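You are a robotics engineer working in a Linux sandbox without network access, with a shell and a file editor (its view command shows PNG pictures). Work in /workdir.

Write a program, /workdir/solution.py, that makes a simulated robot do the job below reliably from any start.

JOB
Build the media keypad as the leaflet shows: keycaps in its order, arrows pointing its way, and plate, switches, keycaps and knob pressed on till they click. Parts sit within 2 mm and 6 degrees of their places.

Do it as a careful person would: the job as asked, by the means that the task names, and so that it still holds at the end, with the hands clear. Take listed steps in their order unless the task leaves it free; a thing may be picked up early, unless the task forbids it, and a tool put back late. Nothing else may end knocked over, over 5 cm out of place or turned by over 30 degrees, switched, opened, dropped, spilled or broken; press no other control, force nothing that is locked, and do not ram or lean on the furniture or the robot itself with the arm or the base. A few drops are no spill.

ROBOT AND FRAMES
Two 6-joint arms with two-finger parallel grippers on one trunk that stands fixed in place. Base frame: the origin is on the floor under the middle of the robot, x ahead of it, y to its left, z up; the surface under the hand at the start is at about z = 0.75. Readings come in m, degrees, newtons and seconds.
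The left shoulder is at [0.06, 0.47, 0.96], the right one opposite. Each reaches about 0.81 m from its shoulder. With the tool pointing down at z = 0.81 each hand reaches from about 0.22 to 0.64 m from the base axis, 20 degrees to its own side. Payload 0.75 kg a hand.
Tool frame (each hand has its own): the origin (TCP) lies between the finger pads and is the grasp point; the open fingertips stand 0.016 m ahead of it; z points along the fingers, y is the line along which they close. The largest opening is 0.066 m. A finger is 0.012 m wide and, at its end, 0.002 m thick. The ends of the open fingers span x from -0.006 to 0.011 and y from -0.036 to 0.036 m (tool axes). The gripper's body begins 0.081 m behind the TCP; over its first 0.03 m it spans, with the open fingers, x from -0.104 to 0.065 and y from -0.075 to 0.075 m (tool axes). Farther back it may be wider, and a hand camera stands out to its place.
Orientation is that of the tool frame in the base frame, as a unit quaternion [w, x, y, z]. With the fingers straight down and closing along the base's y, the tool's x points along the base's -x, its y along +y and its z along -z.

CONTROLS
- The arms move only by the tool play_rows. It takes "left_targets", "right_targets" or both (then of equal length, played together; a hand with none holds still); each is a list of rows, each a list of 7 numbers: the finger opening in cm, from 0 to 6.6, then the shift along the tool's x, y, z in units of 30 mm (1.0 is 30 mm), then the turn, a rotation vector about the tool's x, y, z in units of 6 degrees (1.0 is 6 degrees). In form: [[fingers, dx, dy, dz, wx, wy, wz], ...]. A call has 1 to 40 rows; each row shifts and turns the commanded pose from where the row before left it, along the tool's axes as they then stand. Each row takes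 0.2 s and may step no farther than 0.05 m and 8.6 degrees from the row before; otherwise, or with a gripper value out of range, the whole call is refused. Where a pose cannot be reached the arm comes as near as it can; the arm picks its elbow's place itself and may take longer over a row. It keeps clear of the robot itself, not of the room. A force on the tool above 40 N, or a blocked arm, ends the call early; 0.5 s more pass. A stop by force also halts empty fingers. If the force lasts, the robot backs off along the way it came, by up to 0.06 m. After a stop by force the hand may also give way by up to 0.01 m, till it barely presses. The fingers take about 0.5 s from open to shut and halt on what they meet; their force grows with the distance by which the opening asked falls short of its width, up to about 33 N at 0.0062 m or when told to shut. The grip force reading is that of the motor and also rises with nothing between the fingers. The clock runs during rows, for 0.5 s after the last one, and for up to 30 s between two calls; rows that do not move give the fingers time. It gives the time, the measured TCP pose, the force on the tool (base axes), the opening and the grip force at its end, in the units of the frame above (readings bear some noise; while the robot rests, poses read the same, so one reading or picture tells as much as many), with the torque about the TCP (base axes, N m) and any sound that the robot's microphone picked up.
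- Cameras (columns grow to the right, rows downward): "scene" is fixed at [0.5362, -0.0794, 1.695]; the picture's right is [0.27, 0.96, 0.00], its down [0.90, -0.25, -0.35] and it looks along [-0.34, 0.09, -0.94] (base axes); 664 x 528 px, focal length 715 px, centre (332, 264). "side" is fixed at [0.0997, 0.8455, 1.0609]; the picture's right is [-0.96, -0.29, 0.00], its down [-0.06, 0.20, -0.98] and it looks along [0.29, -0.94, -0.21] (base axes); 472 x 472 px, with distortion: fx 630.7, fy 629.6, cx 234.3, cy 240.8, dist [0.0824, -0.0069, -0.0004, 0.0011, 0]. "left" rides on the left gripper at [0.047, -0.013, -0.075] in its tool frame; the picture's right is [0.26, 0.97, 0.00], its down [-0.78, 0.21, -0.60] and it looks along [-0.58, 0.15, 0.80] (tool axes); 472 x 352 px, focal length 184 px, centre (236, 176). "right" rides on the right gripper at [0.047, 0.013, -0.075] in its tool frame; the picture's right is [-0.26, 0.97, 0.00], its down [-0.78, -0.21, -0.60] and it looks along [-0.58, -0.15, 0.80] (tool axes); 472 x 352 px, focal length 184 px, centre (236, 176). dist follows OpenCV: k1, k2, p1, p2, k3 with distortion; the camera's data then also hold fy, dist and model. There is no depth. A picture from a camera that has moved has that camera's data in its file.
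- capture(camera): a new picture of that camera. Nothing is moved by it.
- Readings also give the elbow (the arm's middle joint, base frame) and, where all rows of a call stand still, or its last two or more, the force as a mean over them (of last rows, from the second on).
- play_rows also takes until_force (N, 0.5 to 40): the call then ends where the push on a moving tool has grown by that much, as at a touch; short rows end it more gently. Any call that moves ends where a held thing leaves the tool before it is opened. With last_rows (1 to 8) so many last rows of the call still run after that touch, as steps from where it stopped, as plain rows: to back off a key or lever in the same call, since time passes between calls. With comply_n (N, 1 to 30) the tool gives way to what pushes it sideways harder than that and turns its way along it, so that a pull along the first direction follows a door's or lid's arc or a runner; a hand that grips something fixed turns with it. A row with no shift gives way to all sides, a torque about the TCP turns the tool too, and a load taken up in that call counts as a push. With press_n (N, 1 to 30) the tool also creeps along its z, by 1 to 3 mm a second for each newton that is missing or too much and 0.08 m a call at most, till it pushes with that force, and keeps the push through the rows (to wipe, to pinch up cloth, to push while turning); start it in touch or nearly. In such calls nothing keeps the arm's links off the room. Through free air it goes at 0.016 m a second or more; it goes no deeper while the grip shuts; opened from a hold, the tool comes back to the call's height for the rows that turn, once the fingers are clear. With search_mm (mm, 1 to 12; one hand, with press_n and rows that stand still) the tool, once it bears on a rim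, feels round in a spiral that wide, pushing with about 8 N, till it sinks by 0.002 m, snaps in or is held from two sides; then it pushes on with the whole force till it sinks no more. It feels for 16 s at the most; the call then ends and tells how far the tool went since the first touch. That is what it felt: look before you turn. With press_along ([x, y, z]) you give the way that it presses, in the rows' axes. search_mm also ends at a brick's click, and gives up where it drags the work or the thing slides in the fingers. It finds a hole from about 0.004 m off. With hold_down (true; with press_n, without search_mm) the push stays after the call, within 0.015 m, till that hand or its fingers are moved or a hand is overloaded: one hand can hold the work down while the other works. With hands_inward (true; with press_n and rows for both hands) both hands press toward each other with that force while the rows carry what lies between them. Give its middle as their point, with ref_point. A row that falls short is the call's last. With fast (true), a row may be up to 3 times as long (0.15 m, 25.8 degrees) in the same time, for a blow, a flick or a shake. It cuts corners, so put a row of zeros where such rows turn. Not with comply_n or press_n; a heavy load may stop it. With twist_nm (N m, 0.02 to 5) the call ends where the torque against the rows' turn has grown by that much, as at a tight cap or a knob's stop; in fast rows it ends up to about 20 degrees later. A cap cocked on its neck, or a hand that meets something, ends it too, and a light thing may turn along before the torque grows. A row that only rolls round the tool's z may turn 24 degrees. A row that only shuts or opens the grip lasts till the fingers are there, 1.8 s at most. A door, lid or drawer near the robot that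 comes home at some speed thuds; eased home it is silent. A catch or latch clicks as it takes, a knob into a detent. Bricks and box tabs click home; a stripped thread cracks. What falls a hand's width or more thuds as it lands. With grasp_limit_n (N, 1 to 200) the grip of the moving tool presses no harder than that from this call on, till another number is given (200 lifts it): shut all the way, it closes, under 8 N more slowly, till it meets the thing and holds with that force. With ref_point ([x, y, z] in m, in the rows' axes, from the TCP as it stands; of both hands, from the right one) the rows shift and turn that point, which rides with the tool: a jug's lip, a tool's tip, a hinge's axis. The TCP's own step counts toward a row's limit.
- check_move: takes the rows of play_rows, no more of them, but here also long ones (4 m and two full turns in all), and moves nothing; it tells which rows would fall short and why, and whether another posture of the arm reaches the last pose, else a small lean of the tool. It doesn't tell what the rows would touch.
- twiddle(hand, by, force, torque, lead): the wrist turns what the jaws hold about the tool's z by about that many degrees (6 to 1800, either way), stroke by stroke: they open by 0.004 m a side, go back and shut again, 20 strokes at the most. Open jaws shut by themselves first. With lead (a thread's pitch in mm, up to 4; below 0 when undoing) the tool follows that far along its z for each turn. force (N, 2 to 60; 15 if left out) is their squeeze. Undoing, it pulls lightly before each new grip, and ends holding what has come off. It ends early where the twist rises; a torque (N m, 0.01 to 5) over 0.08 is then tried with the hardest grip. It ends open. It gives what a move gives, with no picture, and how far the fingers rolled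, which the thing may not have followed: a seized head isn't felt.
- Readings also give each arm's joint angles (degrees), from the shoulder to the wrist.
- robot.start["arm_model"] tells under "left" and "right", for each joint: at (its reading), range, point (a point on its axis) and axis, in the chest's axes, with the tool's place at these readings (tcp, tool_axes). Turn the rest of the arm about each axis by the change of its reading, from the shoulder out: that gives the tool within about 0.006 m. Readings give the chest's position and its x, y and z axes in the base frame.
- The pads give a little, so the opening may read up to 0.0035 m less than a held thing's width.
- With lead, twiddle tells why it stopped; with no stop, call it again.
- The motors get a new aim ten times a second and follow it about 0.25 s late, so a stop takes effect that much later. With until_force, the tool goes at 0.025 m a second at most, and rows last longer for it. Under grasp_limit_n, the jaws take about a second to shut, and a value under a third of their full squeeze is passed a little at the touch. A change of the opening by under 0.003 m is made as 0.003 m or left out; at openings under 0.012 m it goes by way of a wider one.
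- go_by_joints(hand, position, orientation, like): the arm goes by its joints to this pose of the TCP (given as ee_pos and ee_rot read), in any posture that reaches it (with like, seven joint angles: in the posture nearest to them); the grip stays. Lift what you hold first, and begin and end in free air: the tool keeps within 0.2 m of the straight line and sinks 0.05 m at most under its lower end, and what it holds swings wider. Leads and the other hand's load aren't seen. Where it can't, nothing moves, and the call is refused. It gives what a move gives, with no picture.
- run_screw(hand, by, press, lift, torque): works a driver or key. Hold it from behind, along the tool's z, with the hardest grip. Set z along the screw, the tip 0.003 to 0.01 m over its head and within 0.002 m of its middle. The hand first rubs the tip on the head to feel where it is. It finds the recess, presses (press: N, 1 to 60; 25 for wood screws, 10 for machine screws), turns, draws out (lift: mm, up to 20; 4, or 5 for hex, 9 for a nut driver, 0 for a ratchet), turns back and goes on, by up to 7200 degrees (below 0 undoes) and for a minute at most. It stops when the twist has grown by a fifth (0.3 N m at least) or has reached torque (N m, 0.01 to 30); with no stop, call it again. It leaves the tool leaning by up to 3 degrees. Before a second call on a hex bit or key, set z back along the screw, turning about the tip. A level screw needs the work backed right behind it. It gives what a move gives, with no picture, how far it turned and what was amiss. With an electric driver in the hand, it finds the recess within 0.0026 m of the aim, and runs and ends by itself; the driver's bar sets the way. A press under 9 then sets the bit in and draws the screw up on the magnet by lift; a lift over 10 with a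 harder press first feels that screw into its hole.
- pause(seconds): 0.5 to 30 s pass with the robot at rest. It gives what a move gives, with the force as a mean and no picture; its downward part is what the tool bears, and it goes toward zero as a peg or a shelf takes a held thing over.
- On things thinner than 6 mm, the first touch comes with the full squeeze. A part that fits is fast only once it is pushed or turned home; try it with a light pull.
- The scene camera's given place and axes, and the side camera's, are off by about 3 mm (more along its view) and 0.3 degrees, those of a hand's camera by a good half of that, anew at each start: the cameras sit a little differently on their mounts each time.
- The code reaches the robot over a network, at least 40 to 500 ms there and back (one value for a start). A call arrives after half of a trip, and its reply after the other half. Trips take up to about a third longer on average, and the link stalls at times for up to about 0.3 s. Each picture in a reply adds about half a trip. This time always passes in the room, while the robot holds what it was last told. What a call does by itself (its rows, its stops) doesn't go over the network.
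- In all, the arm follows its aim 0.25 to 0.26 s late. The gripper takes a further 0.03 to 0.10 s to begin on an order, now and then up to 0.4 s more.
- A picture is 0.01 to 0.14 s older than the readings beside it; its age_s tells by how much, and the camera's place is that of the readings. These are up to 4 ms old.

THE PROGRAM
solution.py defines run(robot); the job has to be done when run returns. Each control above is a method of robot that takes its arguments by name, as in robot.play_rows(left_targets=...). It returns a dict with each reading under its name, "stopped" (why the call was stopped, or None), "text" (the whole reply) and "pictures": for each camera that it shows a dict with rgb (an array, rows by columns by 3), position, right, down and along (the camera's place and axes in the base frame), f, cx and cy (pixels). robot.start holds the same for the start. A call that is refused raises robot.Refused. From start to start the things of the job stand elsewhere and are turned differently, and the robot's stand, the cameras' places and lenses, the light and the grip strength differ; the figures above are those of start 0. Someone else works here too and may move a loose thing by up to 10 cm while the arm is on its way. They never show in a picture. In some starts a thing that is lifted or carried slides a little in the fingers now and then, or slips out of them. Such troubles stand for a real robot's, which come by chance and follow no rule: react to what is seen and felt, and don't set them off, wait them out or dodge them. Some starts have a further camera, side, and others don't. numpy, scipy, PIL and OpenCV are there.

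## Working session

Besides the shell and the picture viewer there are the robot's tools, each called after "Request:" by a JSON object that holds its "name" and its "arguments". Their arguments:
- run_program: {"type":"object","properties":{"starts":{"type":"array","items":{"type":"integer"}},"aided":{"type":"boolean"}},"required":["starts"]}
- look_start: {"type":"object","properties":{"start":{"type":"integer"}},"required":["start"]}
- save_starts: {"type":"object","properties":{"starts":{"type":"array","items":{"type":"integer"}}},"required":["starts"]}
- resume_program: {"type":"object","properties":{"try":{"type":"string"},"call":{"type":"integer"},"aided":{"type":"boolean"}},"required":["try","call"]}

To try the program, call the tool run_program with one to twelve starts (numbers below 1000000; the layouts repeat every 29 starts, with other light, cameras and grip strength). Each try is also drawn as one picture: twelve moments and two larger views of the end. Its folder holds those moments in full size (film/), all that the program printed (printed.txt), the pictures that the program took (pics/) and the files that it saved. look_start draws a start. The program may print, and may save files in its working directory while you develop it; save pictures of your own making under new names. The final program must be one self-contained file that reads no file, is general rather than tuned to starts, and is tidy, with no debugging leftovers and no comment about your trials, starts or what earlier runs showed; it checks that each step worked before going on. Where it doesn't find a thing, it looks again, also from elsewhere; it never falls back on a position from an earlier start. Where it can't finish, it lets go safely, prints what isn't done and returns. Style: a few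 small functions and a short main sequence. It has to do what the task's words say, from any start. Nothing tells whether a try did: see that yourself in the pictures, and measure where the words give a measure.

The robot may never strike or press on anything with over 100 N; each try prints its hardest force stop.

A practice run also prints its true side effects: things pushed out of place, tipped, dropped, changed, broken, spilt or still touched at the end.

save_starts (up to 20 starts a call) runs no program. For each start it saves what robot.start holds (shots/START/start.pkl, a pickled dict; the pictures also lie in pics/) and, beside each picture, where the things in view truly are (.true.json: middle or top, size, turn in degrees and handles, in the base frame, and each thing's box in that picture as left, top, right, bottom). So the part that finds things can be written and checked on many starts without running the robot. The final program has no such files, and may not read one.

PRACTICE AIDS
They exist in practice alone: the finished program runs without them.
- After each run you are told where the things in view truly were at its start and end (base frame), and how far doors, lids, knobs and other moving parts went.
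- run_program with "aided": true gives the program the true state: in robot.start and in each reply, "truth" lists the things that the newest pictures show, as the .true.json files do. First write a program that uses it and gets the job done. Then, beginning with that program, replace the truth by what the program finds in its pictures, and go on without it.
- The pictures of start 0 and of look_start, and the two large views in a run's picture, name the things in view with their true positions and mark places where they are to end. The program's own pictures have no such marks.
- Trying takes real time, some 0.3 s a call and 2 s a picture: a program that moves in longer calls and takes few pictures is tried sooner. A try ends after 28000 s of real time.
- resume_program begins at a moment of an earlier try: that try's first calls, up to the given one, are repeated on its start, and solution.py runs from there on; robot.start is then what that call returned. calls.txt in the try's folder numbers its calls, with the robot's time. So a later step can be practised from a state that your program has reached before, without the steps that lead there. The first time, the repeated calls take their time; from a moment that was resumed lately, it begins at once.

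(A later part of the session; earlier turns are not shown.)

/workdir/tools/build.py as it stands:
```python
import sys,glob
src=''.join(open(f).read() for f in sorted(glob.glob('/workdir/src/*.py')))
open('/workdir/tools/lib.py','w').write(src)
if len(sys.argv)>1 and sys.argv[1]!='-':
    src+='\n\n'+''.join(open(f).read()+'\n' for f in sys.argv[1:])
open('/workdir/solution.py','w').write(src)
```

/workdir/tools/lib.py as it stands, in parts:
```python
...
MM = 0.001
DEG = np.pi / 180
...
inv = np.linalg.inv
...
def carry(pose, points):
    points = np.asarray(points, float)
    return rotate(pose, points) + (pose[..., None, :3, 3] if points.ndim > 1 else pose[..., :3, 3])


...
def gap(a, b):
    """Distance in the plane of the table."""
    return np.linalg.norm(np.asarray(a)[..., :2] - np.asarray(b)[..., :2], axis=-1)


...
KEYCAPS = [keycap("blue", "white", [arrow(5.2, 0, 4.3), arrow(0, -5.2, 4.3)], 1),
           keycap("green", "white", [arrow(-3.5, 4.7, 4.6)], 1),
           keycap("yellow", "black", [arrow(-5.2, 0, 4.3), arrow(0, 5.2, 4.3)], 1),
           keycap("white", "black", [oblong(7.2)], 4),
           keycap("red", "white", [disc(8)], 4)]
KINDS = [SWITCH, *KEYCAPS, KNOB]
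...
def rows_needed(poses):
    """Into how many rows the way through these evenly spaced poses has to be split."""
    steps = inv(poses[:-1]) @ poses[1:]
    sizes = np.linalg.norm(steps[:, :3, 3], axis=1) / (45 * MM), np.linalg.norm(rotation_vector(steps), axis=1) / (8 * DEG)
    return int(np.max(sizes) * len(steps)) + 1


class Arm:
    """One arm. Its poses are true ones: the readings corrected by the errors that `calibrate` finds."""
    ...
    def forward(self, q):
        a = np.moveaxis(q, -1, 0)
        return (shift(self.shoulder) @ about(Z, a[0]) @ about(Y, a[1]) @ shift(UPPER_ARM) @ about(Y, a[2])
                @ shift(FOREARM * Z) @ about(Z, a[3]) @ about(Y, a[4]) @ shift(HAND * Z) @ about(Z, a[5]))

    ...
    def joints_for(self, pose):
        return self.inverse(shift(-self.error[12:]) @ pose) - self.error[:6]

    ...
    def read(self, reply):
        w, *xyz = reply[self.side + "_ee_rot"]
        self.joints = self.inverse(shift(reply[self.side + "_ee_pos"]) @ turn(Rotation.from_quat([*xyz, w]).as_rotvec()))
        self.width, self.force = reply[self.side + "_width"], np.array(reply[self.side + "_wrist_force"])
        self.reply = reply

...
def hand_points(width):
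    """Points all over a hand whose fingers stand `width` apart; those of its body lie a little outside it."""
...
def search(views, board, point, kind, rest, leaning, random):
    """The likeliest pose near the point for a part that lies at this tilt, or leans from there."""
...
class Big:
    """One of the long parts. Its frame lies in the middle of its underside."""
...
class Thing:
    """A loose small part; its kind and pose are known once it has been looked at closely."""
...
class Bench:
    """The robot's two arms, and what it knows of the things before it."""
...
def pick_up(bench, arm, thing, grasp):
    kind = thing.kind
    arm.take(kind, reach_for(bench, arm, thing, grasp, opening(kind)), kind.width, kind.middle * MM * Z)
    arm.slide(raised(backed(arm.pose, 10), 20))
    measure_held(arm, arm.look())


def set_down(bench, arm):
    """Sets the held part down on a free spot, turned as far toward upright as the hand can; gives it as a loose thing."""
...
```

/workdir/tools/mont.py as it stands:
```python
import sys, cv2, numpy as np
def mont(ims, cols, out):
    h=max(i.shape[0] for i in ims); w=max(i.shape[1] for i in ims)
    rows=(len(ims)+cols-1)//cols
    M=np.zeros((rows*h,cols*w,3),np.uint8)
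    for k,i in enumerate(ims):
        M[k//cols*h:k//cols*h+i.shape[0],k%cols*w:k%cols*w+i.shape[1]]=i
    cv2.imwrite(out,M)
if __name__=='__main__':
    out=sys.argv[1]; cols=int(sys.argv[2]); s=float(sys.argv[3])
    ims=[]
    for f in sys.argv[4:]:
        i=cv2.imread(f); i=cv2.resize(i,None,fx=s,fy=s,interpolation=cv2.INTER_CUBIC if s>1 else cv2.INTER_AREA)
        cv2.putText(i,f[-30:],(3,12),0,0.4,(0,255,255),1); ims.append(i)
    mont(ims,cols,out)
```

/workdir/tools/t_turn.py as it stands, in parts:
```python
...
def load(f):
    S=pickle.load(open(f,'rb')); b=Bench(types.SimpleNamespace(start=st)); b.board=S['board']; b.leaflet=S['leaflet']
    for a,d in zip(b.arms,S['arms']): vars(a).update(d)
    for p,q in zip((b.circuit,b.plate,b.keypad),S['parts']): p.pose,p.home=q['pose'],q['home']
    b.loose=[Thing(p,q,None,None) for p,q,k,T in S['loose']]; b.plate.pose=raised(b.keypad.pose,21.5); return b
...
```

```bash
cd /workdir; sed -n 150,176p runs/082_start451/out.txt | cut -c1-190; grep -c "robot's body" runs/*/out.txt | grep -v ":0" | tr '\n' ' '; echo; grep -l "hand on the robot\|on the robot's body)" runs/*/out.txt; cat src/k_handle.py
```

```text
 > fit_small #210 t260  switch -16.000
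  > inspect #210 t260  Thing(None [199.  43. 756.])
   pic28 switch 0.22 T104 | white  0.22 T179 | white  0.19 T100 | white  0.18 T0 | white  0.18 T0
  < Thing(None [199.  43. 756.]) False
  > inspect #216 t271  Thing(None [197.  27. 756.])
   pic30 white  0.26 T179 | white  0.26 T179 | switch 0.23 T104 | white  0.22 T0 | white  0.21 T100
  < Thing(None [197.  27. 756.]) False
  > inspect #222 t281  Thing(None [197.  -1. 756.])
   pic32 switch 0.24 T103 | switch 0.23 T102 | yellow 0.22 T99 | white  0.19 T0 | white  0.17 T179
  < Thing(None [197.  -1. 756.]) False
  > inspect #228 t292  Thing(None [237.  18. 767.])
   pic34 switch 0.86 T0 | switch 0.86 T0 | switch 0.69 T0 | switch 0.68 T0 | switch 0.68 T0
  < Thing(switch [237.  18. 768.] T0) True
  > choose_grasp #234 t300  Thing(switch [237.  18. 768.] T0) 0
  < choose_grasp left [3.5 0.0 23.8 0.0 180.0 0.0] 0.160
  > pick_up #234 t300  left Thing(switch [237.  18. 768.] T0)
   reach_for pic35 q0.48 [0.3 -0.2 0.0 -0.0 -0.1 -0.1]
   settle 5 [0.6 0.2 -0.1 0.0 -0.2 -0.1]
   slide [-0.8 1.1 -1.2 0.3 -0.1 0.5] F [ 0.5 -1.5  3.1]
   width 0.0136
   measure_held pic36 q0.48 [0.0 0.2 -0.5 -0.3 0.6 0.2]
  > insert #248 t321 
   !! 249 ['heard: thud'] stopped in row 2 (left hand): the held thing left the tool; the commanded pose is now the measured one [-4.2, 10.9, 1.2]
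   TROUBLE the left arm was stopped: stopped in row 2 (left hand): the held thing left the tool; the commanded pose is now the measured one
 > recover #249 t322 
  > free_hands #249 t322 
  > survey #252 t327 
runs/009_start0/out.txt:35 runs/031_start1/out.txt:3 runs/031_start7/out.txt:1 runs/045_start58/out.txt:4 runs/050_start69/out.txt:7 runs/058_start66/out.txt:9 runs/060_start308/out.txt:15 runs/063_start59/out.txt:32 runs/066_start59/out.txt:1 runs/068_start365/out.txt:2 runs/081_start437/out.txt:1 runs/082_start442/out.txt:3 
runs/050_start69/out.txt
runs/082_start442/out.txt
# ---------------------------------------------------------------- looking at small parts and moving them

def look_at(bench, arm, point, distance, earlier=()):
    """A view of the point with the fingers this far from it, from another side than the earlier views."""
    relief = bench.relief()
    yaw, lean = np.mgrid[0:360:15, -40:41:20].reshape(2, -1) * DEG
    poses = np.concatenate([pointing_down(point, yaw, lean) @ shift(np.array([x, 0, -distance]) * MM) for x in (-8, -45)])
    sights = unit((poses @ arm.true_mount())[:, :3, 3] - point)
    cost = abs(arm.joints_for(poses) - arm.joints).max(1) + 100 * ~arm.reaches(poses) + np.repeat([0, 4], len(yaw))
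    cost -= relief.room(carry(raised(poses, -10), hand_points(45 * MM)))
    cost += 8 * np.maximum(0, np.arccos(sights[:, 2]) - (45 if earlier else 25) * DEG)
    for view in earlier:
        cost += 8 * np.maximum(0, 35 * DEG - np.arccos(np.clip(sights @ unit(view.pose[:3, 3] - point), -1, 1)))
    arm.grip = 45 * MM
    travel(arm, poses[np.argmin(cost)], relief)
    return arm.look()


def inspect(bench, thing):
    """Finds out what the thing is and how it lies, or strikes it from the list."""
    left, right = [gap(thing.point, arm.shoulder) for arm in bench.arms]
    arm = bench.use(bench.left if left < max(0.58, right) else bench.right)
    floors = [bench.board] + [raised(bench.board, 6.2)] * bench.over_rack(thing.point)
    views = [bench.note_loose(look_at(bench, arm, thing.point, 50), thing.point)]
    while thing in bench.loose and len(views) < 4:
        views.append(bench.note_loose(look_at(bench, arm, thing.point, 50, views), thing.point))
        found = [reading for floor in floors for reading in readings(views, floor, thing.point, [thing.kind] if thing.kind else KINDS)]
        for kind in {kind for _, kind, _ in found if PROPPED in kind.rests}:
            found += propped_readings(views, bench.board, thing.point, kind)
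        score, kind, pose = max(found, key=lambda reading: reading[0], default=(0, None, None))
        if score < 0.3:
            break
        rivals = [rival for rival, other, lie in found
                  if other is not kind or lie[:3, 2] @ pose[:3, 2] < 0.95 or abs(lie[2, 3] - pose[2, 3]) > 4 * MM]
        if len(views) == 4 or score > max(rivals, default=0) + 0.1:
            thing.kind, thing.pose, thing.point = kind, pose, centre(kind, pose)
            return
    bench.loose = [other for other in bench.loose if other is not thing]


def overviews(bench, arms):
    """Pictures of the whole table, each searched for loose parts: the scene camera's, then those of these hands."""
    yield bench.survey()
    for arm in arms:
        for x, y in itertools.product((-230, -100, 30) if arm is bench.left else (290, 160), (-55, 55)):
            yield bench.note_loose(look_at(bench, bench.use(arm), carry(bench.board, np.array([x, y, 0]) * MM), 100))


def find(bench, kind, count=1):
    """A loose part of this kind whose pose is known. It looks on till it has seen `count` of them."""
    for _ in itertools.chain([None], overviews(bench, bench.arms)):
        for _ in range(20):
            known, unknown = [[thing for thing in bench.loose if thing.kind is wanted] for wanted in (kind, None)]
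            if len(known) >= count and known[-1].pose is not None:
                return known[-1]
            if len(known) >= count:
                inspect(bench, known[-1])
            elif unknown:               # glare can hide a colour, so it may be any of them
                inspect(bench, max(unknown, key=lambda thing: resemblance(kind, thing.paints)))
    raise Missing(f"a {kind.name} is missing")


def measure_held(arm, view):
    """Brings the pose of the held small part up to date from this picture, and checks which way its mark points."""
    arm.check_hold()
    kind, guess, fits = arm.part, arm.pose @ arm.held, []
    frame = moved_to(arm.pose, centre(kind, guess))
    for swings, spread, doubt in (([0], (1.5, 0.7, 1, 2, 4, 2), 0), ([-20, 0, 20], (3, 1, 2, 3, 6, 3), 0.05)):
        for swing, (turned, alias) in itertools.product(swings, enumerate(kind.aliases)):
            pose, quality = locate(view, kind.edges, frame @ about(Y, swing * DEG) @ inv(frame) @ guess @ alias, spread, frame)
            fits.append((quality - doubt - 0.04 * bool(turned), pose))
        score, pose = max(fits, key=lambda fit: fit[0])
        if score > 0.3:
            break
    arm.held = inv(arm.pose) @ pose


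def reach_for(bench, arm, thing, grasp, width):
    """Puts the open fingers around the part; gives the part's pose as it was seen last."""
    arm.grip = width + 10 * MM
    travel(bench.use(arm), backed(thing.pose @ grasp, APPROACH), bench.relief())
    view = bench.note_loose(arm.look(), thing.point)
    pose, quality = locate(view, thing.kind.edges, thing.pose, (2.5, 2.5, 0.2, 1, 1, 3), shift(thing.point))
    if quality < 0.15 or thing not in bench.loose:
        raise Trouble(f"the {thing.kind.name} is no longer where it was")
    arm.grip, goal = width, pose @ grasp
    arm.shunned.append(goal)
    arm.slide(backed(goal, 15), 5 * MM)
    arm.settle(backed(goal, 12), goal[:3, 2], MM)
    arm.slide(goal, 3 * MM)
    if np.linalg.norm((goal - arm.pose)[:3, 3]) > 1.2 * MM:
        arm.play([arm.aim + np.clip(arm.joints_for(goal) - arm.joints, -0.5 * DEG, 0.5 * DEG)])
    bench.loose.remove(thing)
    return pose


def pick_up(bench, arm, thing, grasp):
    kind = thing.kind
    arm.take(kind, reach_for(bench, arm, thing, grasp, opening(kind)), kind.width, kind.middle * MM * Z)
    arm.slide(raised(backed(arm.pose, 10), 20))
    measure_held(arm, arm.look())


def set_down(bench, arm):
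    """Sets the held part down on a free spot, turned as far toward upright as the hand can; gives it as a loose thing."""
    kind, held, relief = arm.part, arm.held, bench.relief()
    slant = np.arctan2(held[0, 2], -held[2, 2]) / DEG
    tool = Regrasps(bench, kind, relief).best_placing(bench.arms.index(arm), slant)
    pose = grounded(kind, shift(tool[:3, 3] - centre(kind, tool @ held)) @ tool @ held, MAT_Z)
    goal = pose @ inv(held)
    travel(arm, raised(backed(goal, 12), 12), relief)
    arm.slide(backed(goal, 10))
    arm.settle(backed(goal, 6), goal[:3, 2], MM)
    arm.check_hold()
    arm.slide(backed(goal, -1), 2 * MM)
    arm.release()
    bench.loose.append(Thing(centre(kind, pose), None, kind))
    arm.slide(backed(goal, APPROACH))
    return bench.loose[-1]


def move_into_the_open(bench, thing, arm, grasp, width):
    """Carries a hemmed-in part to a free spot as it lies."""
    pose = reach_for(bench, arm, thing, grasp, width)
    arm.set_grip(0)
    level = flat(*centre(thing.kind, pose), np.arctan2(-arm.pose[0, 1], arm.pose[1, 1]))
    width, corners = max(arm.width / MM, 9), carry(inv(level) @ pose, thing.kind.corners)
    arm.take(replace(thing.kind, width=width, middle=0, rests=(0,), corners=corners), level, width, corners.mean(0))
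    arm.slide(raised(backed(arm.pose, 10), 20))
    set_down(bench, arm).kind = thing.kind


def make_room(bench, thing, worth):
    """Moves the part, or else a neighbour, into the open if that takes less effort than `worth`; tells whether it did."""
    near = sorted(bench.loose, key=lambda other: gap(other.point, thing.point))
    for other in [other for other in near if gap(other.point, thing.point) < 45 * MM]:
        if other.pose is None:
            inspect(bench, other)
        if other not in bench.loose:
            return True
        arm, grasp, cost, width = choose_any_grasp(bench, other)
        if cost < worth:
            move_into_the_open(bench, other, arm, grasp, width)
            return True
    return False


def fetch(bench, kind, seat):
    """Gets a part of this kind upright into the left hand; gives the tool's pose that would seat it."""
    for moves in range(12):
        thing = find(bench, kind)
        arm, grasp, cost = choose_grasp(bench, thing, bench.keypad.pose @ seat, 3 * moves)
        if cost > 18 + 3 * moves and make_room(bench, thing, cost - 6):
            continue
        if cost == np.inf:
            raise Missing(f"no hand can get at the {kind.name}")
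        pick_up(bench, arm, thing, grasp)
        if arm is bench.left and carry(inv(arm.held), FINGERTIP)[2] / MM > kind.hold - 3.5:
            tools = [tool for tool in seated_tools(bench, seat) if strain(arm, tool) < np.inf]
            if tools:
                return min(tools, key=lambda tool: strain(arm, tool))
        set_down(bench, arm)
    raise Trouble(f"the {kind.name} would not come upright")
```

```bash
cd /workdir/tools; cat t_nat.py; grep -n "grasp_limit" -r ../src ../exp ../bak/src_1230 | head; grep -l "on the floor" ../runs/*/printed.txt ../runs/*/*.txt 2>/dev/null | head
```

```text
import glob,re,sys,collections,os,pickle
N=0; rows=[]
for d in sorted(sum([glob.glob(f'/workdir/runs/{r}*') for r in sys.argv[1:]],[])):
    if not os.path.exists(d+'/out.txt') or not os.path.exists(d+'/pics.pkl'): continue
    txt=open(d+'/out.txt').read()
    if 'get_ready' not in txt: continue
    N+=1
    if 'find_big' not in txt: continue
    L=txt.split('\n'); P=pickle.load(open(d+'/pics.pkl','rb'))
    I=[i for i,p in enumerate(P[:-1]) if p[0]=='scene' and P[i+1][7]!='scene' and P[i+1][0] in('survey','find_big')]
    F=[k for k,l in enumerate(L) if '> find_big' in l]
    for k,i in zip(F,I):
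        why=[l for l in L[:k] if 'TROUBLE' in l][-1].strip(); name=L[k].split()[4]
        t=[t for t in P[i][5] or [] if {'plate':'switch plate','keypad':'case'}.get(name,name) in t['name']]
        kind='nat' if 'left the tool' in why else 'del' if 'dropped' in why else None
        if kind and t: rows.append((kind,name,t[0]['tilt'],d[14:]))
print(N,'runs')
for kind in ('nat','del'):
    for name in ('plate','circuit','case','keypad'):
        R=[r for r in rows if r[:2]==(kind,name)]; print(kind,name,len(R),sorted(r[2] for r in R),[r[3] for r in R if r[2]>45])
../exp/common.py:52:    a.set_grip(opening); a.slide(lifted(P @ G, 6)); a.settle(P @ G); a.set_grip(0, grasp_limit_n=grip); rep(a, 'grip', inv(P @ G) @ a.pose); held = inv(a.pose) @ P
../exp/common.py:60:    a.set_grip(width, grasp_limit_n=15); goal = seat @ gripping(0, top); a.slide(lifted(goal, 8)); a.settle(lifted(goal, 5))
../exp/e2.py:6:    a.set_grip(0, grasp_limit_n=25); rep(a, 'grip'); held = inv(a.pose) @ part
../exp/e4.py:14:    a.set_grip(0.026); a.slide(lifted(goal, 20)); look(a, 'after'); a.set_grip(0, grasp_limit_n=15); rep(a, 'shut')
../exp/e3.py:5:    a.set_grip(0.028, grasp_limit_n=200)
../exp/e11.py:6:    G = gripping(0, 5, 42 * DEG); a.set_grip(0.032); travel(a, P @ G @ shift([0, 0, -0.03])); a.slide(P @ G @ shift([0, 0, -0.012])); a.settle(P @ G); look(a, 'lean'); a.set_grip(0, grasp_limit_n=200); rep(a, 'grip', inv(P @ G) @ a.pose)
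../exp/e16.py:8:    arm.read(arm.robot.play_rows(**{arm.side + '_targets': [[arm.grip * 100, 0, 0, 0, 0, 0, 0]] * 2}, grasp_limit_n=n))
../exp/e8.py:5:    a.set_grip(0.03); a.slide(lifted(P @ G, 8)); a.settle(P @ G); a.set_grip(0, grasp_limit_n=200); rep(a, 'grip', inv(P @ G) @ a.pose)
../exp/e5.py:3:    a.set_grip(0, grasp_limit_n=200); held = inv(a.pose) @ S['plate'] @ shift([KEY_X[2] * MM, 0, 15 * MM]); held = inv(gripping(0, 5.5))
../exp/e5.py:14:    a.set_grip(0.026); a.swing(a.joints_for(lifted(goal, 20))); look(a, 'after'); a.set_grip(0, grasp_limit_n=15); rep(a, 'shut')
```

```bash
cd /workdir/tools; cat > t_slip.py <<'EOF'
import glob,re,sys,os,pickle,numpy as np
N=0
for d in sorted(glob.glob('/workdir/runs/0[5-9]*')):
    if not os.path.exists(d+'/out.txt') or not os.path.exists(d+'/pics.pkl'): continue
    txt=open(d+'/out.txt').read()
    if 'get_ready' not in txt or 'fit_small' not in txt: continue
    N+=1
    if 'left the tool' not in txt: continue
    L=txt.split('\n'); P=pickle.load(open(d+'/pics.pkl','rb'))
    for k,l in enumerate(L):
        if '!!' in l and 'left the tool' in l:
            pics=[int(m) for x in L[:k] for m in re.findall(r'pic(\d+)',x)]
            if not pics: continue
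            i=pics[-1]; step=[x.split()[1] for x in L[:k] if x.strip().startswith('>')][-1]
            top=[x.split()[1] for x in L[:k] if x.startswith(' > ')][-1]
            if top!='fit_small' and top!='recover': continue
            j=next((j for j in range(i+1,len(P)) if P[j][0]=='scene'),None); j0=max(j for j in range(i+1) if P[j][0]=='scene')
            if j is None or not P[j][5]: continue
            small=lambda T:[t for t in T if t['name'] in('key switch','keycap','knurled knob')]
            # positions known before
            known={}
            before=[np.array(t['centre']) for q in range(j0,i+1) for t in small(P[q][5] or [])]
            new=[t for t in small(P[j][5]) if min(np.linalg.norm(np.array(t['centre'])-b) for b in before)>0.004 and t['centre'][2]<0.785]
            tool=P[i][3][:3,3]
            print(d[14:],step,re.search(r'row (\d+)',l).group(1),'thud' if 'thud' in l else '-',(tool*1000).round(),[(t['name'][-6:],(np.array(t['centre'])*1000).round().tolist(),int(np.linalg.norm((np.array(t['centre'])-tool)[:2])*1000)) for t in new])
print(N)
EOF
python3 t_slip.py | cut -c1-170
```

```text
051_start66 measure_big 3 - [271. 191. 835.] []
058_start66 pick_up 2 - [315.  31. 809.] []
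060_start302 free_hands 3 - [441. 147. 840.] [('keycap', [325.0, -377.0, 765.0], 536), ('keycap', [430.0, -184.0, 765.0], 331), ('keycap', [273.0, -150.0, 765.0], 340), (
060_start308 pick_up 2 - [336.  39. 812.] [('switch', [330.0, 37.0, 768.0], 6)]
060_start325 pick_up 2 - [238.  15. 819.] [('switch', [261.0, -34.0, 769.0], 54)]
062_start302 insert 7 - [378.  21. 811.] [('switch', [405.0, 44.0, 768.0], 36)]
062_start327 insert 2 thud [323. 120. 814.] [('switch', [354.0, 111.0, 768.0], 32)]
063_start227 lower 5 - [411. 125. 820.] [('keycap', [364.0, 45.0, 765.0], 92)]
063_start333 insert 6 - [360.  63. 813.] [('switch', [308.0, 201.0, 768.0], 147)]
067_start340 insert 3 - [362. 127. 814.] [('switch', [350.0, 117.0, 768.0], 15)]
067_start342 insert 3 thud [373.  18. 812.] [('switch', [395.0, 2.0, 768.0], 27)]
067_start342 set_down 6 - [ 437. -275.  799.] [('keycap', [434.0, -168.0, 765.0], 106)]
067_start343 set_down 4 - [ 374. -182.  812.] [('keycap', [367.0, 52.0, 765.0], 234)]
067_start345 pick_up 2 - [474. 202. 819.] [('switch', [489.0, 187.0, 768.0], 21)]
067_start348 lower 3 - [381.  96. 812.] []
068_start362 set_down 6 - [381. -84. 809.] [('keycap', [311.0, 72.0, 765.0], 171)]
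068_start363 insert 8 - [373. 100. 812.] [('switch', [367.0, 82.0, 768.0], 18)]
073_start382 insert 2 - [431. 190. 815.] [('switch', [449.0, 189.0, 768.0], 18)]
073_start382 insert 24 - [409. 193. 814.] [('switch', [485.0, 46.0, 769.0], 166)]
073_start384 insert 13 - [353. 155. 813.] [('switch', [369.0, 123.0, 768.0], 36)]
073_start384 insert 2 - [361. 163. 813.] [('switch', [408.0, 170.0, 768.0], 47)]
073_start384 insert 4 - [360. 156. 815.] [('switch', [423.0, 164.0, 768.0], 63)]
073_start39 insert 4 thud [425. 105. 814.] [('switch', [455.0, 142.0, 758.0], 47)]
073_start39 insert 21 - [320.  18. 813.] [('switch', [308.0, 152.0, 768.0], 134)]
081_start431 set_down 6 - [ 411. -189.  811.] [('keycap', [299.0, 15.0, 765.0], 232)]
081_start436 set_down 4 - [ 381. -182.  808.] []
081_start438 pick_up 2 - [403. 123. 819.] [('switch', [461.0, 84.0, 758.0], 69)]
082_start442 insert 3 thud [362. 166. 813.] [('switch', [431.0, 175.0, 768.0], 69)]
082_start451 insert 2 thud [233.  17. 815.] [('switch', [-479.0, -641.0, 7.0], 969)]
104
```

```bash
cd /workdir/tools; cat > t_slip2.py <<'EOF'
import glob,re,sys,os,numpy as np
R=[]
for d in sorted(glob.glob('/workdir/runs/0[6-9]*')):
    if not os.path.exists(d+'/out.txt'): continue
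    L=open(d+'/out.txt').read().split('\n')
    for k,l in enumerate(L):
        if '> pick_up' in l and 'left Thing(switch' in l and re.search(r' T[0-5]\)',l):
            e=next((j for j in range(k+1,len(L)) if re.match(r' > |  > (set_down|inspect)',L[j])),len(L))
            S=L[k:e]; t='\n'.join(S)
            w=re.search(r'width ([\d.]+)',t); sl=re.search(r'slide \[(\S+) (\S+) (\S+)',t); mh=re.search(r'measure_held pic\d+ q\S+ \[(\S+) (\S+) (\S+) (\S+) (\S+)',t); h=re.search(r'hold ([\d.]+)',t)
            if not w or not sl: continue
            slip='left the tool' in t or 'not in the left hand' in t
            R.append((d[14:],float(w.group(1))*1000,float(sl.group(3)),float(mh.group(3)) if mh else np.nan,float(h.group(1)) if h else np.nan,slip))
A=np.array([r[1:] for r in R],float); print(len(A),A[:,4].sum())
for name,c in (('width',0),('dz',1),('mh',2),('hold',3)): print(name,np.nanpercentile(A[A[:,4]==0,c],[1,5,25,50,75,95,99]).round(1))
for r in R:
    if r[5]: print(r)
EOF
python3 t_slip2.py; sed -n '/^def has_entered/,/^def fit_small/p' ../src/l_build.py
```

```text
510 23.0
width [12.9 13.2 13.9 14.4 14.4 14.5 14.6]
dz [-3.  -1.7 -0.5  0.1  0.7  2.   3.2]
mh [-0.8 -0.7 -0.4 -0.2  0.2  0.8  1.2]
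hold [3.9 4.6 5.9 6.7 7.4 8.3 8.8]
('060_start307', 0.0, 0.9, nan, nan, True)
('060_start308', 12.9, -1.6, nan, nan, True)
('060_start325', 13.899999999999999, -0.0, nan, nan, True)
('062_start302', 13.899999999999999, 2.3, 0.2, nan, True)
('062_start327', 12.8, -0.1, 0.5, nan, True)
('063_start333', 14.0, 0.3, 0.8, nan, True)
('067_start340', 13.0, -0.5, -0.8, nan, True)
('067_start342', 13.899999999999999, -1.1, -0.3, nan, True)
('067_start344', 0.0, 1.5, nan, nan, True)
('067_start345', 13.700000000000001, -0.1, nan, nan, True)
('067_start348', 16.2, -1.2, 0.9, 5.1, True)
('068_start363', 13.4, -0.4, 0.0, nan, True)
('073_start382', 13.299999999999999, -0.7, -0.6, nan, True)
('073_start382', 13.299999999999999, -0.4, -0.5, nan, True)
('073_start384', 13.899999999999999, -1.3, -0.5, nan, True)
('073_start384', 13.899999999999999, -1.2, -0.4, nan, True)
('073_start384', 13.4, -0.4, 0.2, nan, True)
('073_start39', 13.299999999999999, -1.0, 0.0, nan, True)
('073_start39', 13.299999999999999, -0.6, -0.2, nan, True)
('081_start438', 13.6, -0.3, nan, nan, True)
('081_start441', 0.0, -0.8, nan, nan, True)
('082_start442', 13.299999999999999, -0.2, 0.5, nan, True)
('082_start451', 13.6, -1.2, -0.5, nan, True)
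def has_entered(bench, seat, leeway):
    """Whether a picture shows the held part near enough to its seat to be pushed home."""
    arm = bench.left
    x, y, z = (inv(look_at_seat(bench, seat, 2) @ seat) @ arm.pose @ arm.held)[:3, 3] / MM
    return np.hypot(x, y) + max(z, 0) < arm.part.play + leeway


def insert(bench, seat, goal):
    """Pushes the held part into its seat till it clicks, trying again a little aside where it catches."""
    arm, keypad, kind = bench.left, bench.keypad, bench.left.part
    travel(arm, raised(goal, kind.entry + 20), bench.relief(without=keypad))
    for tried, aside in enumerate(ASIDE):
        goal, clicks = line_up(bench, seat, goal), arm.clicks
        lower(arm, shift(rotate(keypad.pose, np.r_[aside, 0])) @ goal, kind.entry)
        if arm.clicks > clicks or has_entered(bench, seat, tried / 4):
            push_till_click(arm, 32, clicks)
            if arm.clicks > clicks or has_entered(bench, seat, tried / 4 + 0.3):
                break
    else:
        raise Trouble(f"the {kind.name} would not go in")
    arm.release()
    arm.slide(raised(goal, 22))
    if arm.clicks == clicks and not press_on(arm, raised(keypad.pose @ seat, kind.top), kind.width - 10):
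        raise Trouble(f"the {kind.name} did not click")


def put_right(bench, kind, seat):
    """Clears the keypad of loose parts. If one has stayed in the seat, presses it home; tells whether one has."""
    arm, keypad = bench.left, bench.keypad
    bench.tips += 1
    tip_off(bench, np.sign(seat[0, 3]) * (-1) ** bench.tips)
    measure_big(bench, keypad, keypad.pose @ gripping(0))
    return press_on(arm, raised(keypad.pose @ seat, kind.top), kind.width - 10)


def fit_small(bench, kind, x):
```

```bash
cd /workdir/tools; cat >> t_slip2.py <<'EOF'
import collections
print('width bin: n, slips, hold mean, dz mean, mh mean')
for lo,hi in ((12,13.15),(13.15,13.45),(13.45,13.75),(13.75,14.05),(14.05,14.3),(14.3,15),(15,20)):
    B=A[(A[:,0]>lo)&(A[:,0]<=hi)]
    if len(B): print(lo,hi,len(B),B[:,4].sum(),np.nanmean(B[:,3]).round(1),np.nanstd(B[:,3]).round(1),B[:,1].mean().round(1),np.nanmean(B[:,2]).round(1))
print('hold bin')
for lo in np.arange(3,9.5,0.5):
    B=A[(A[:,3]>lo)&(A[:,3]<=lo+.5)]
    if len(B): print(lo,len(B),np.percentile(B[:,0],[10,50,90]).round(1))
D=collections.defaultdict(list)
for r in R: D[r[0]].append('%.1f%s/%.1f'%(r[1],'*'*r[5],r[4]))
for k in list(D)[-26:]: print(k,*D[k])
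EOF
python3 t_slip2.py | tail -49; grep -n "hold" ../exp/trace.py
```

```text
('082_start442', 13.299999999999999, -0.2, 0.5, nan, True)
('082_start451', 13.6, -1.2, -0.5, nan, True)
width bin: n, slips, hold mean, dz mean, mh mean
12 13.15 21 3.0 7.9 0.6 -0.9 -0.2
13.15 13.45 35 7.0 7.5 0.6 -0.3 -0.2
13.45 13.75 48 3.0 7.4 0.6 -0.3 -0.2
13.75 14.05 73 6.0 7.3 0.8 -0.1 -0.1
14.05 14.3 83 0.0 6.4 0.9 0.3 -0.0
14.3 15 246 0.0 6.0 1.0 0.3 -0.1
15 20 1 1.0 5.1 0.0 -1.2 0.9
hold bin
3.0 1 [14.5 14.5 14.5]
3.5 6 [14.4 14.4 14.6]
4.0 7 [14.4 14.4 14.5]
4.5 22 [14.4 14.4 14.5]
5.0 24 [14.3 14.4 14.5]
5.5 39 [14.  14.4 14.5]
6.0 57 [13.8 14.4 14.5]
6.5 54 [13.5 14.3 14.5]
7.0 58 [13.4 13.9 14.4]
7.5 43 [13.2 13.7 14.4]
8.0 17 [12.9 13.6 14.2]
8.5 10 [12.9 13.6 14. ]
073_start398 14.4/7.8 14.4/nan 14.4/5.8 14.4/5.7 14.4/4.8 14.1/7.9
073_start97 14.3/5.3 14.3/6.6 13.8/7.3 14.3/5.8 14.3/5.8
081_start430 14.1/7.0 13.6/7.4 14.4/nan 13.8/6.2 14.4/4.3 13.4/7.4
081_start431 13.8/6.9 13.6/7.7 14.5/6.1 14.5/nan 14.5/5.7 14.5/4.8
081_start432 13.7/7.4 14.4/nan 13.9/7.3 14.0/6.7 14.4/5.5 14.4/nan 13.9/7.3
081_start433 13.9/6.6 13.2/7.8 13.5/8.0 13.5/6.8 13.5/7.4
081_start434 14.4/nan 13.5/8.3 14.0/7.5 14.0/7.3 13.0/8.8 13.3/8.9
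081_start435 14.3/4.3 14.3/6.1 13.9/7.4 14.3/6.2 13.9/8.4
081_start436 13.7/7.9 14.4/5.9 14.0/6.6 14.4/nan 14.4/6.5 13.7/7.8
081_start437 14.3/6.9 14.3/6.2 14.3/6.7 14.3/5.4 14.3/5.3
081_start438 13.6*/nan 14.4/nan 14.4/6.1 13.8/7.1 14.4/6.0 14.4/4.8 13.8/7.4
081_start439 14.3/7.0 14.3/6.7 13.8/8.9 14.3/6.9 14.3/7.5
081_start440 14.5/7.7 14.4/nan 14.5/6.0 14.4/nan 14.4/6.4 14.4/nan 14.4/5.8 14.4/5.6
081_start441 0.0*/nan 14.4/7.1 14.4/6.3 14.4/4.7 14.2/7.5 14.4/4.6
082_start442 14.3/nan 12.9/6.9 14.3/nan 13.3*/nan 12.9/7.8 14.3/4.7 13.3/6.7 13.3/6.9
082_start443 14.4/6.6 14.1/6.7 14.4/6.9 13.7/7.4 13.7/7.2
082_start444 13.0/7.9 13.0/7.4 13.7/6.3 14.6/5.7 12.8/8.5
082_start445 14.0/6.7 14.4/6.8 13.9/6.8 14.4/nan 14.4/6.3 14.4/6.4
082_start446 13.9/7.5 13.9/7.0 13.9/7.6 14.5/5.3 14.5/nan 13.9/7.3
082_start447 14.5/5.4 14.5/6.7 14.5/6.4 14.5/6.7 14.1/7.2
082_start448 14.4/6.2 14.4/6.5 14.0/8.5 14.4/7.8 14.4/7.4
082_start449 14.4/6.3 13.9/7.6 14.4/5.7 14.4/5.6 14.4/4.0
082_start450 14.4/6.5 14.4/6.3 14.4/4.8 14.4/6.9 14.4/8.8
082_start451 14.0/7.2 13.4/8.0 13.6*/nan
082_start452 14.3/7.1 14.4/nan 14.1/7.4 14.4/6.7 14.4/nan 13.9/7.9 14.4/6.8
082_start453 14.4/4.8 13.4/7.7 13.8/6.9 14.4/nan 13.8/6.8 13.4/6.8
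96:    pose = seat_(bench, seat, give); a = bench.left; say('seen', (inv(pose @ seat) @ a.pose @ a.held)[:3, 3] / MM, 'hold %.1f' % (carry(inv(a.held), FINGERTIP)[2] / MM)); return pose
```

```bash
cd /workdir/tools; cat > t_slip3.py <<'EOF'
import glob,re,sys,os,numpy as np,collections
R=[]
for d in sorted(sum([glob.glob(f'/workdir/runs/{r}*') for r in sys.argv[1:]],[])):
    if not os.path.exists(d+'/out.txt'): continue
    L=open(d+'/out.txt').read().split('\n')
    for k,l in enumerate(L):
        if '> insert' in l:
            top=[x for x in L[:k] if x.startswith(' > ')]
            if not top or 'switch' not in top[-1]: continue
            e=next((j for j in range(k+1,len(L)) if L[j].startswith(' > ')),len(L)); t='\n'.join(L[k:e])
            h=re.findall(r'hold ([\d.]+)',t)
            if not h: continue
            z=re.findall(r'seen \[ *\S+ +\S+ +(\S+) *\]',t)
            R.append((float(h[0]),t.count('> lower'),'press_on' in t,'TROUBLE' in t,'snap' in t,float(z[-1]) if z else np.nan,d[14:],re.findall('TROUBLE (.*)',t)))
A=np.array([r[:6] for r in R],float)
print('hold n lowers press_on trouble snap z')
for lo in np.arange(3,9.5,0.5):
    B=A[(A[:,0]>lo)&(A[:,0]<=lo+.5)]
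    if len(B): print(lo,len(B),B[:,1].mean().round(2),B[:,2].mean().round(2),B[:,3].sum(),B[:,4].mean().round(2),np.nanpercentile(B[:,5],[10,50,90]).round(1))
for r in R:
    if r[3]: print(r)
EOF
python3 t_slip3.py 06 07 08
```

```text
hold n lowers press_on trouble snap z
3.0 1 1.0 1.0 0.0 1.0 [2.6 2.6 2.6]
3.5 6 1.67 0.83 0.0 1.0 [1.9 2.8 4. ]
4.0 7 1.29 1.0 0.0 1.0 [1.4 2.5 3.6]
4.5 22 1.05 0.73 0.0 1.0 [0.8 2.2 3.7]
5.0 24 1.83 0.29 2.0 0.88 [0.8 1.8 9.2]
5.5 39 1.15 0.26 1.0 0.95 [0.6 1.4 2.6]
6.0 57 1.18 0.07 0.0 0.98 [0.2 1.3 5.1]
6.5 54 1.26 0.04 0.0 1.0 [0.3 1.1 2.4]
7.0 58 1.22 0.03 0.0 0.97 [0.2 1.2 1.9]
7.5 43 1.23 0.02 1.0 0.98 [0.5 1.1 2. ]
8.0 17 1.76 0.06 1.0 0.94 [0.8 1.1 6.5]
8.5 10 3.1 0.2 1.0 0.9 [0.2 1.4 6.3]
(5.6, 1, True, True, False, 1.08, '063_start24', ['the switch did not click'])
(5.1, 5, False, True, False, 11.3, '067_start348', ['the left arm was stopped: stopped in row 3 (left hand): the held thing left the tool; the commanded pose is now the measured one'])
(5.2, 13, False, True, False, 12.23, '067_start348', ['the switch would not go in'])
(8.8, 1, False, True, False, 12.34, '067_start348', ['the keypad is no longer where it was'])
(8.2, 11, False, True, False, 12.59, '067_start348', ['the switch has turned in the fingers'])
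(7.9, 1, True, True, False, 2.0, '082_start444', ['the switch did not click'])
```

```bash
cd /workdir/tools; cat > t_slip4.py <<'EOF'
import glob,re,sys,os,numpy as np,collections
R=collections.defaultdict(list)
for d in sorted(glob.glob('/workdir/runs/0[6-9]*')):
    if not os.path.exists(d+'/out.txt'): continue
    L=open(d+'/out.txt').read().split('\n')
    for k,l in enumerate(L):
        m=re.search(r'> pick_up.*(left|right) Thing\((\w+ keycap|knob|switch).* T(\d+)\)',l)
        if m:
            e=next((j for j in range(k+1,len(L)) if re.match(r' > |  > (inspect|choose)',L[j])),len(L))
            t='\n'.join(L[k:e]); w=re.search(r'width ([\d.]+)',t)
            if not w: continue
            slip='left the tool' in t or 'hand as it should' in t
            T=int(m.group(3)); cls=(m.group(2).split()[-1],'up' if T<10 else 'down' if T>165 else 'side')
            if cls==('switch','up'): continue
            g=[x for x in L[k-3:k] if '< choose_grasp' in x]
            R[cls].append((float(w.group(1))*1000,slip,d[14:],T,g[-1].strip()[15:] if g else '', re.findall(r'TROUBLE (.{0,60})',t)[:1],re.findall(r'> (\w+)',t)[-1]))
for c,rs in sorted(R.items()):
    print(c,len(rs),np.percentile([r[0] for r in rs if not r[1]],[1,5,25,50,75,95]).round(1))
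    for r in rs:
        if r[1]: print('   ','%.1f'%r[0],r[2],r[3],r[4],'left tool' if 'stopped' in str(r[5]) else 'not in hand',r[6])
EOF
python3 t_slip4.py
```

```text
('keycap', 'down') 65 [16.9 16.9 17.  17.1 17.2 17.3]
('keycap', 'side') 99 [16.8 16.9 17.1 17.1 17.2 17.3]
    0.0 060_start308 104 right [-20.0 0.0 8.1 151.8 -0.0 96.7] 1.936 not in hand pick_up
    0.0 062_start309 102 left [-0.0 -16.1 15.5 -90.7 90.7 52.4] 2.232 not in hand pick_up
    17.1 067_start343 113 right [-17.8 0.0 13.3 0.0 110.0 0.0] 3.249 left tool set_down
    0.0 081_start434 104 left [-16.1 0.0 15.5 0.0 120.0 0.0] 2.407 not in hand pick_up
('keycap', 'up') 602 [16.5 16.8 16.9 17.  17.  17.2]
    16.9 063_start227 0 left [3.5 0.0 18.0 0.0 180.0 0.0] 0.887 left tool lower
    16.8 067_start342 0 right [-0.0 -4.9 20.1 -124.7 -124.7 -5.4] 0.102 left tool set_down
    0.0 068_start357 0 left [3.5 0.0 18.0 0.0 180.0 0.0] 0.102 not in hand pick_up
    16.9 068_start362 0 right [-0.7 0.0 20.9 -179.3 0.0 15.7] 0.229 left tool set_down
    17.0 081_start431 0 right [-0.0 -4.9 20.1 -124.7 -124.7 -5.4] 0.107 left tool set_down
    17.0 081_start436 0 right [-0.0 -4.9 20.1 -124.7 -124.7 -5.4] 0.107 left tool set_down
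    0.0 082_start452 0 left [-3.5 0.0 18.0 -180.0 0.0 0.0] 0.260 not in hand pick_up
('knob', 'down') 3 [20.1 20.2 20.4 20.7 20.8 20.9]
('knob', 'side') 32 [19.3 19.4 19.4 19.5 19.6 20.7]
('knob', 'up') 128 [19.4 19.5 19.8 20.5 20.8 20.9]
('switch', 'side') 130 [14.3 14.3 14.4 14.4 14.4 14.5]
```

```bash
cd /workdir/tools; grep -B14 -A3 "on the robot's body)" ../runs/050_start69/out.txt | head -24 | cut -c1-200; grep -h "robot's body" ../runs/0[5-8]*/out.txt | sed 's/!! [0-9]* //; s/None.*//; s/^ *//' | cut -c1-160 | sed 's/row [0-9]*/row N/g; s/short by .*//' | sort | uniq -c; cat dv.py | head -30; ls ../runs/082_start442
```

```text
     settle 2 [0.5 -0.2 -0.5 0.3 0.1 -0.2]
     slide [1.0 1.4 1.0 -0.3 0.6 -0.3] F [-4.   3.1  2.3]
     slide [0.7 0.6 -0.8 -0.2 0.5 -0.2] F [-2.   0.7 10.2]
    < lower [-0.6  0.6 -0.1]
  > measure_big #124 t202  circuit board
   measure_big pic13 q0.29 [-0.4 1.2 1.8 -0.1 -0.0 -0.7]
   measure_big pic13 q0.28 [-6.0 -1.4 1.9 0.2 0.4 -0.4]
   TROUBLE the circuit board is no longer where it was
 > recover #127 t205 
  > free_hands #127 t205 
  > find_big #129 t208  circuit board
   > survey #129 t208 
   < survey 
   !! 135 ["left hand out of reach, approached as far as the arm can: row 24 (row 24: the arm would meet the robot's body; short by 0.007 m and 0.0 degrees)"] None [-4.3, 14.8, 6.8]
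   !! 136 [] stopped (left hand): the arm was blocked (hand on the robot's body); the commanded pose is now the measured one [-0.2, 0.7, -0.2]
   TROUBLE the left arm was stopped: stopped (left hand): the arm was blocked (hand on the robot's body); the commanded pose is now the measured one
 > recover #136 t232 
  > free_hands #136 t232 
  > find_big #138 t235  circuit board
   > survey #138 t235 
   < survey 
   !! 144 ["left hand out of reach, approached as far as the arm can: row 25 (row 25: the arm would meet the robot's body; short by 0.007 m and 0.0 degrees)"] None [-2.0, 11.2, 9.3]
   !! 145 [] stopped (left hand): the arm was blocked (hand on the robot's body); the commanded pose is now the measured one [2.0, -8.8, 1.4]
   TROUBLE the left arm was stopped: stopped (left hand): the arm was blocked (hand on the robot's body); the commanded pose is now the measured one
      2 TROUBLE the left arm was stopped: stopped (left hand): the arm was blocked (hand on the robot's body); the commanded pose is now the measured one
      1 TROUBLE the right arm was stopped: stopped in row N (right hand): the force on the tool passed its limit at 44 N (the readings are from after the stop) (hand o
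     46 ["left hand out of reach, approached as far as the arm can: row N (row N: the arm would meet the robot's body; 
     18 ["right hand out of reach, approached as far as the arm can: row N (row N: the arm would meet the robot's body; 
      1 [] stopped (left hand): the arm was blocked (hand on the robot's body); the commanded pose is now the measured one [-0.2, 0.7, -0.2]
      1 [] stopped (left hand): the arm was blocked (hand on the robot's body); the commanded pose is now the measured one [2.0, -8.8, 1.4]
      1 [] stopped in row N (right hand): the force on the tool passed its limit at 44 N (the readings are from after the stop) (hand on the robot's body); the command
from lib import *
import pickle,types,sys,time
from mont import mont
np.set_printoptions(precision=2,suppress=True,linewidth=170)
def arms(log):
    A={}
    for h in ('left','right'):
        A[h]=Arm(types.SimpleNamespace(start=log['start']),h); A[h].error=log['err'][h]
    return A
def bgr(v): return np.ascontiguousarray(v.image[...,::-1].clip(0,255).astype(np.uint8))
def zoom(pic,c,r,size):
    s=size/(2*r); M=np.array([[s,0,-s*(c[0]-.5-r)-.5],[0,s,-s*(c[1]-.5-r)-.5]])
    im=cv2.warpAffine(np.ascontiguousarray(pic[...,::-1]).clip(0,255).astype(np.uint8),M,(size,size),flags=cv2.INTER_CUBIC)
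    return im,lambda p:(np.asarray(p)-c+r)*s
def dots(im,P,col=(255,0,255),r=1):
    for p in P: cv2.circle(im,(int(p[0]*8-4),int(p[1]*8-4)),r*8,col,-1,cv2.LINE_AA,3)
calls.txt
ck1058.pkl
ck176.pkl
ck217.pkl
ck284.pkl
ck339.pkl
ck437.pkl
ck50.pkl
ck502.pkl
ck558.pkl
ck634.pkl
ck673.pkl
ck751.pkl
ck813.pkl
ck868.pkl
ck962.pkl
film
film.png
out.txt
pics
pics.pkl
printed.txt
solution.py
```

```bash
cd /workdir/tools; python3 build.py - >/dev/null; cat > t_body.py <<'EOF'
from dv import *
def restore(name):
    S = pickle.load(open('/workdir/runs/' + name, 'rb')); b = Bench.__new__(Bench); b.robot = None
    b.arms = b.left, b.right = Arm.__new__(Arm), Arm.__new__(Arm)
    for a, d in zip(b.arms, S['arms']): a.shunned = []; vars(a).update(d); a.part = None
    b.board, b.leaflet = S['board'], S['leaflet']; parts = b.circuit, b.plate, b.keypad = [Big(**d) for d in S["parts"]]; b.big = [p for p in parts if p.name in S['big']]
    b.wary, b.tips, b.first_view = False, 0, None; b.loose = [Thing(p, q, None if k is None else KINDS[k], T) for p, q, k, T in S['loose']]
    return b
if __name__=='__main__':
    b=restore('082_start442/ck634.pkl'); P=pickle.load(open('/workdir/runs/082_start442/pics.pkl','rb')); a=b.right
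    a.joints=a.joints_for(P[89][3]); a.aim=a.joints; a.width=P[89][4]; a.grip=0
    print(P[89][3], a.joints/DEG, a.shoulder)
    a.part=KEYCAPS[0]; a.held=inv(P[89][3])@P[89][6][0][2]
    b.loose=[t for t in b.loose if gap(t.point,[.565,-.1])>.02]
    def play(aims):
        path=[a.aim]
        for aim in aims: path+=list(np.linspace(path[-1], aim, rows_needed(a.forward(np.linspace(path[-1], aim, 9))) + 1)[1:])
        for i,q in enumerate(path):
            T=a.forward(q); pts=carry(T,hand_points(.02)); print(i,(q/DEG).round(),(T[:3,3]/MM).round(),T[:3,2].round(2),'min r',np.hypot(pts[:,0],pts[:,1]).min().round(3), 'to shoulder',gap(pts,a.shoulder).min().round(3))
        raise SystemExit
    a.play=play
    set_down(b,a)
EOF
python3 t_body.py; python3 - <<'EOF'
import pickle
s=pickle.load(open('/workdir/shots/'+sorted(__import__('os').listdir('/workdir/shots'))[0]+'/start.pkl','rb'))
print(s['arm_model']['right'])
EOF
```

```text
[[-0.87  0.03  0.49  0.56]
 [ 0.02  1.   -0.02 -0.1 ]
 [-0.49 -0.01 -0.87  0.8 ]
 [ 0.    0.    0.    1.  ]] [ 42.51  52.72  61.61 -26.3   49.39  58.84] [ 0.06 -0.47  0.96]
0 [ 43.  53.  62. -26.  49.  59.] [ 556. -107.  793.] [ 0.46 -0.04 -0.89] min r 0.422 to shoulder 0.495
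1 [ 43.  46.  68. -26.  50.  59.] [ 542. -115.  829.] [ 0.46 -0.03 -0.89] min r 0.41 to shoulder 0.479
2 [ 43.  39.  74. -26.  51.  59.] [ 525. -125.  862.] [ 0.46 -0.03 -0.89] min r 0.396 to shoulder 0.459
3 [ 44.  32.  80. -26.  51.  59.] [ 506. -138.  892.] [ 0.47 -0.03 -0.88] min r 0.381 to shoulder 0.436
4 [ 44.  26.  86. -26.  52.  59.] [ 485. -153.  919.] [ 0.47 -0.03 -0.88] min r 0.365 to shoulder 0.409
5 [ 45.  19.  92. -26.  52.  60.] [ 463. -170.  943.] [ 0.47 -0.02 -0.88] min r 0.35 to shoulder 0.38
6 [ 45.  12.  98. -26.  53.  60.] [ 439. -189.  963.] [ 0.47 -0.02 -0.88] min r 0.337 to shoulder 0.349
7 [ 46.  11. 100. -27.  53.  54.] [ 428. -189.  965.] [ 0.48 -0.03 -0.88] min r 0.327 to shoulder 0.343
8 [ 48.   9. 102. -28.  54.  48.] [ 417. -190.  966.] [ 0.48 -0.03 -0.87] min r 0.317 to shoulder 0.334
9 [ 49.   8. 103. -29.  54.  42.] [ 406. -191.  967.] [ 0.49 -0.04 -0.87] min r 0.305 to shoulder 0.325
10 [ 50.   6. 105. -30.  54.  36.] [ 396. -192.  969.] [ 0.5  -0.04 -0.87] min r 0.295 to shoulder 0.318
11 [ 52.   5. 107. -31.  55.  30.] [ 385. -194.  970.] [ 0.5  -0.05 -0.86] min r 0.287 to shoulder 0.311
12 [ 53.   3. 109. -32.  55.  24.] [ 375. -196.  971.] [ 0.51 -0.05 -0.86] min r 0.277 to shoulder 0.303
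13 [ 54.   2. 111. -33.  56.  18.] [ 366. -199.  972.] [ 0.52 -0.06 -0.85] min r 0.269 to shoulder 0.294
14 [ 56.   1. 112. -34.  56.  12.] [ 356. -202.  972.] [ 0.53 -0.06 -0.85] min r 0.262 to shoulder 0.286
15 [ 57.  -1. 114. -35.  56.   6.] [ 347. -205.  973.] [ 0.54 -0.06 -0.84] min r 0.254 to shoulder 0.278
16 [ 58.  -2. 116. -37.  57.  -0.] [ 338. -208.  974.] [ 0.54 -0.06 -0.84] min r 0.247 to shoulder 0.271
17 [ 60.  -4. 118. -38.  57.  -6.] [ 329. -212.  974.] [ 0.55 -0.07 -0.83] min r 0.242 to shoulder 0.262
18 [ 61.  -5. 120. -39.  57. -12.] [ 321. -215.  975.] [ 0.56 -0.07 -0.82] min r 0.235 to shoulder 0.253
19 [ 62.  -6. 121. -40.  58. -18.] [ 313. -219.  975.] [ 0.58 -0.07 -0.82] min r 0.222 to shoulder 0.245
20 [ 64.  -8. 123. -41.  58. -24.] [ 305. -224.  975.] [ 0.59 -0.07 -0.81] min r 0.212 to shoulder 0.237
21 [ 65.  -9. 125. -42.  59. -30.] [ 298. -228.  975.] [ 0.6  -0.06 -0.8 ] min r 0.208 to shoulder 0.227
22 [ 66. -11. 127. -43.  59. -36.] [ 291. -233.  975.] [ 0.61 -0.06 -0.79] min r 0.208 to shoulder 0.216
23 [ 68. -12. 129. -44.  59. -42.] [ 284. -238.  975.] [ 0.62 -0.06 -0.78] min r 0.207 to shoulder 0.208
24 [ 69. -13. 130. -45.  60. -48.] [ 277. -243.  975.] [ 0.63 -0.06 -0.77] min r 0.202 to shoulder 0.201
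25 [ 70. -15. 132. -46.  60. -54.] [ 271. -248.  975.] [ 0.64 -0.05 -0.76] min r 0.201 to shoulder 0.195
26 [ 72. -16. 134. -47.  60. -60.] [ 266. -253.  974.] [ 0.66 -0.05 -0.75] min r 0.205 to shoulder 0.186
27 [ 73. -18. 136. -48.  61. -66.] [ 260. -258.  974.] [ 0.67 -0.04 -0.74] min r 0.214 to shoulder 0.175
28 [ 74. -19. 138. -49.  61. -72.] [ 255. -263.  973.] [ 0.68 -0.03 -0.73] min r 0.227 to shoulder 0.166
29 [ 76. -20. 139. -50.  62. -78.] [ 250. -268.  972.] [ 0.69 -0.03 -0.72] min r 0.234 to shoulder 0.159
30 [ 74. -13. 136. -55.  58. -73.] [ 271. -245.  959.] [ 0.72 -0.03 -0.7 ] min r 0.217 to shoulder 0.189
31 [ 72.  -5. 134. -60.  55. -68.] [ 290. -223.  940.] [ 0.73 -0.04 -0.68] min r 0.205 to shoulder 0.216
32 [ 70.   3. 131. -65.  52. -62.] [ 309. -203.  915.] [ 0.74 -0.04 -0.67] min r 0.2 to shoulder 0.241
33 [ 68.  11. 128. -70.  48. -57.] [ 326. -186.  884.] [ 0.74 -0.03 -0.67] min r 0.2 to shoulder 0.262
34 [ 66.  19. 125. -75.  45. -52.] [ 341. -173.  847.] [ 0.73 -0.03 -0.68] min r 0.206 to shoulder 0.28
35 [ 64.  27. 122. -80.  42. -47.] [ 354. -165.  805.] [ 0.71 -0.03 -0.7 ] min r 0.214 to shoulder 0.293
{'at': [38.38, -1.43, 0.0, 85.82, -0.03, 96.82, 38.21], 'range': [[-175.0, 175.0], [-104.0, 70.0], [0.0, 0.0], [2.0, 178.0], [-175.0, 175.0], [-105.0, 126.0], [-175.0, 175.0]], 'point': [[0.06, -0.47, -0.048], [0.06, -0.47, 0.0], [0.06, -0.47, 0.0], [0.1008, -0.4377, 0.3014], [0.2568, -0.3141, 0.321], [0.3348, -0.2523, 0.3307], [0.3331, -0.2537, 0.226]], 'axis': [[0.0, 0.0, 1.0], [-0.6209, 0.7839, 0.0], [0.0, 0.0, 0.0], [-0.6209, 0.7839, 0.0], [0.7801, 0.6179, 0.0978], [-0.6209, 0.7839, -0.0004], [-0.0162, -0.0134, -0.9998]], 'slides': [False, False, False, False, False, False, False], 'tcp': [0.3317, -0.255, 0.131], 'tool_axes': [[-0.9999, -0.002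, 0.0154], [-0.0022, 0.9999, -0.0133], [-0.0154, -0.0134, -0.9998]]}
```

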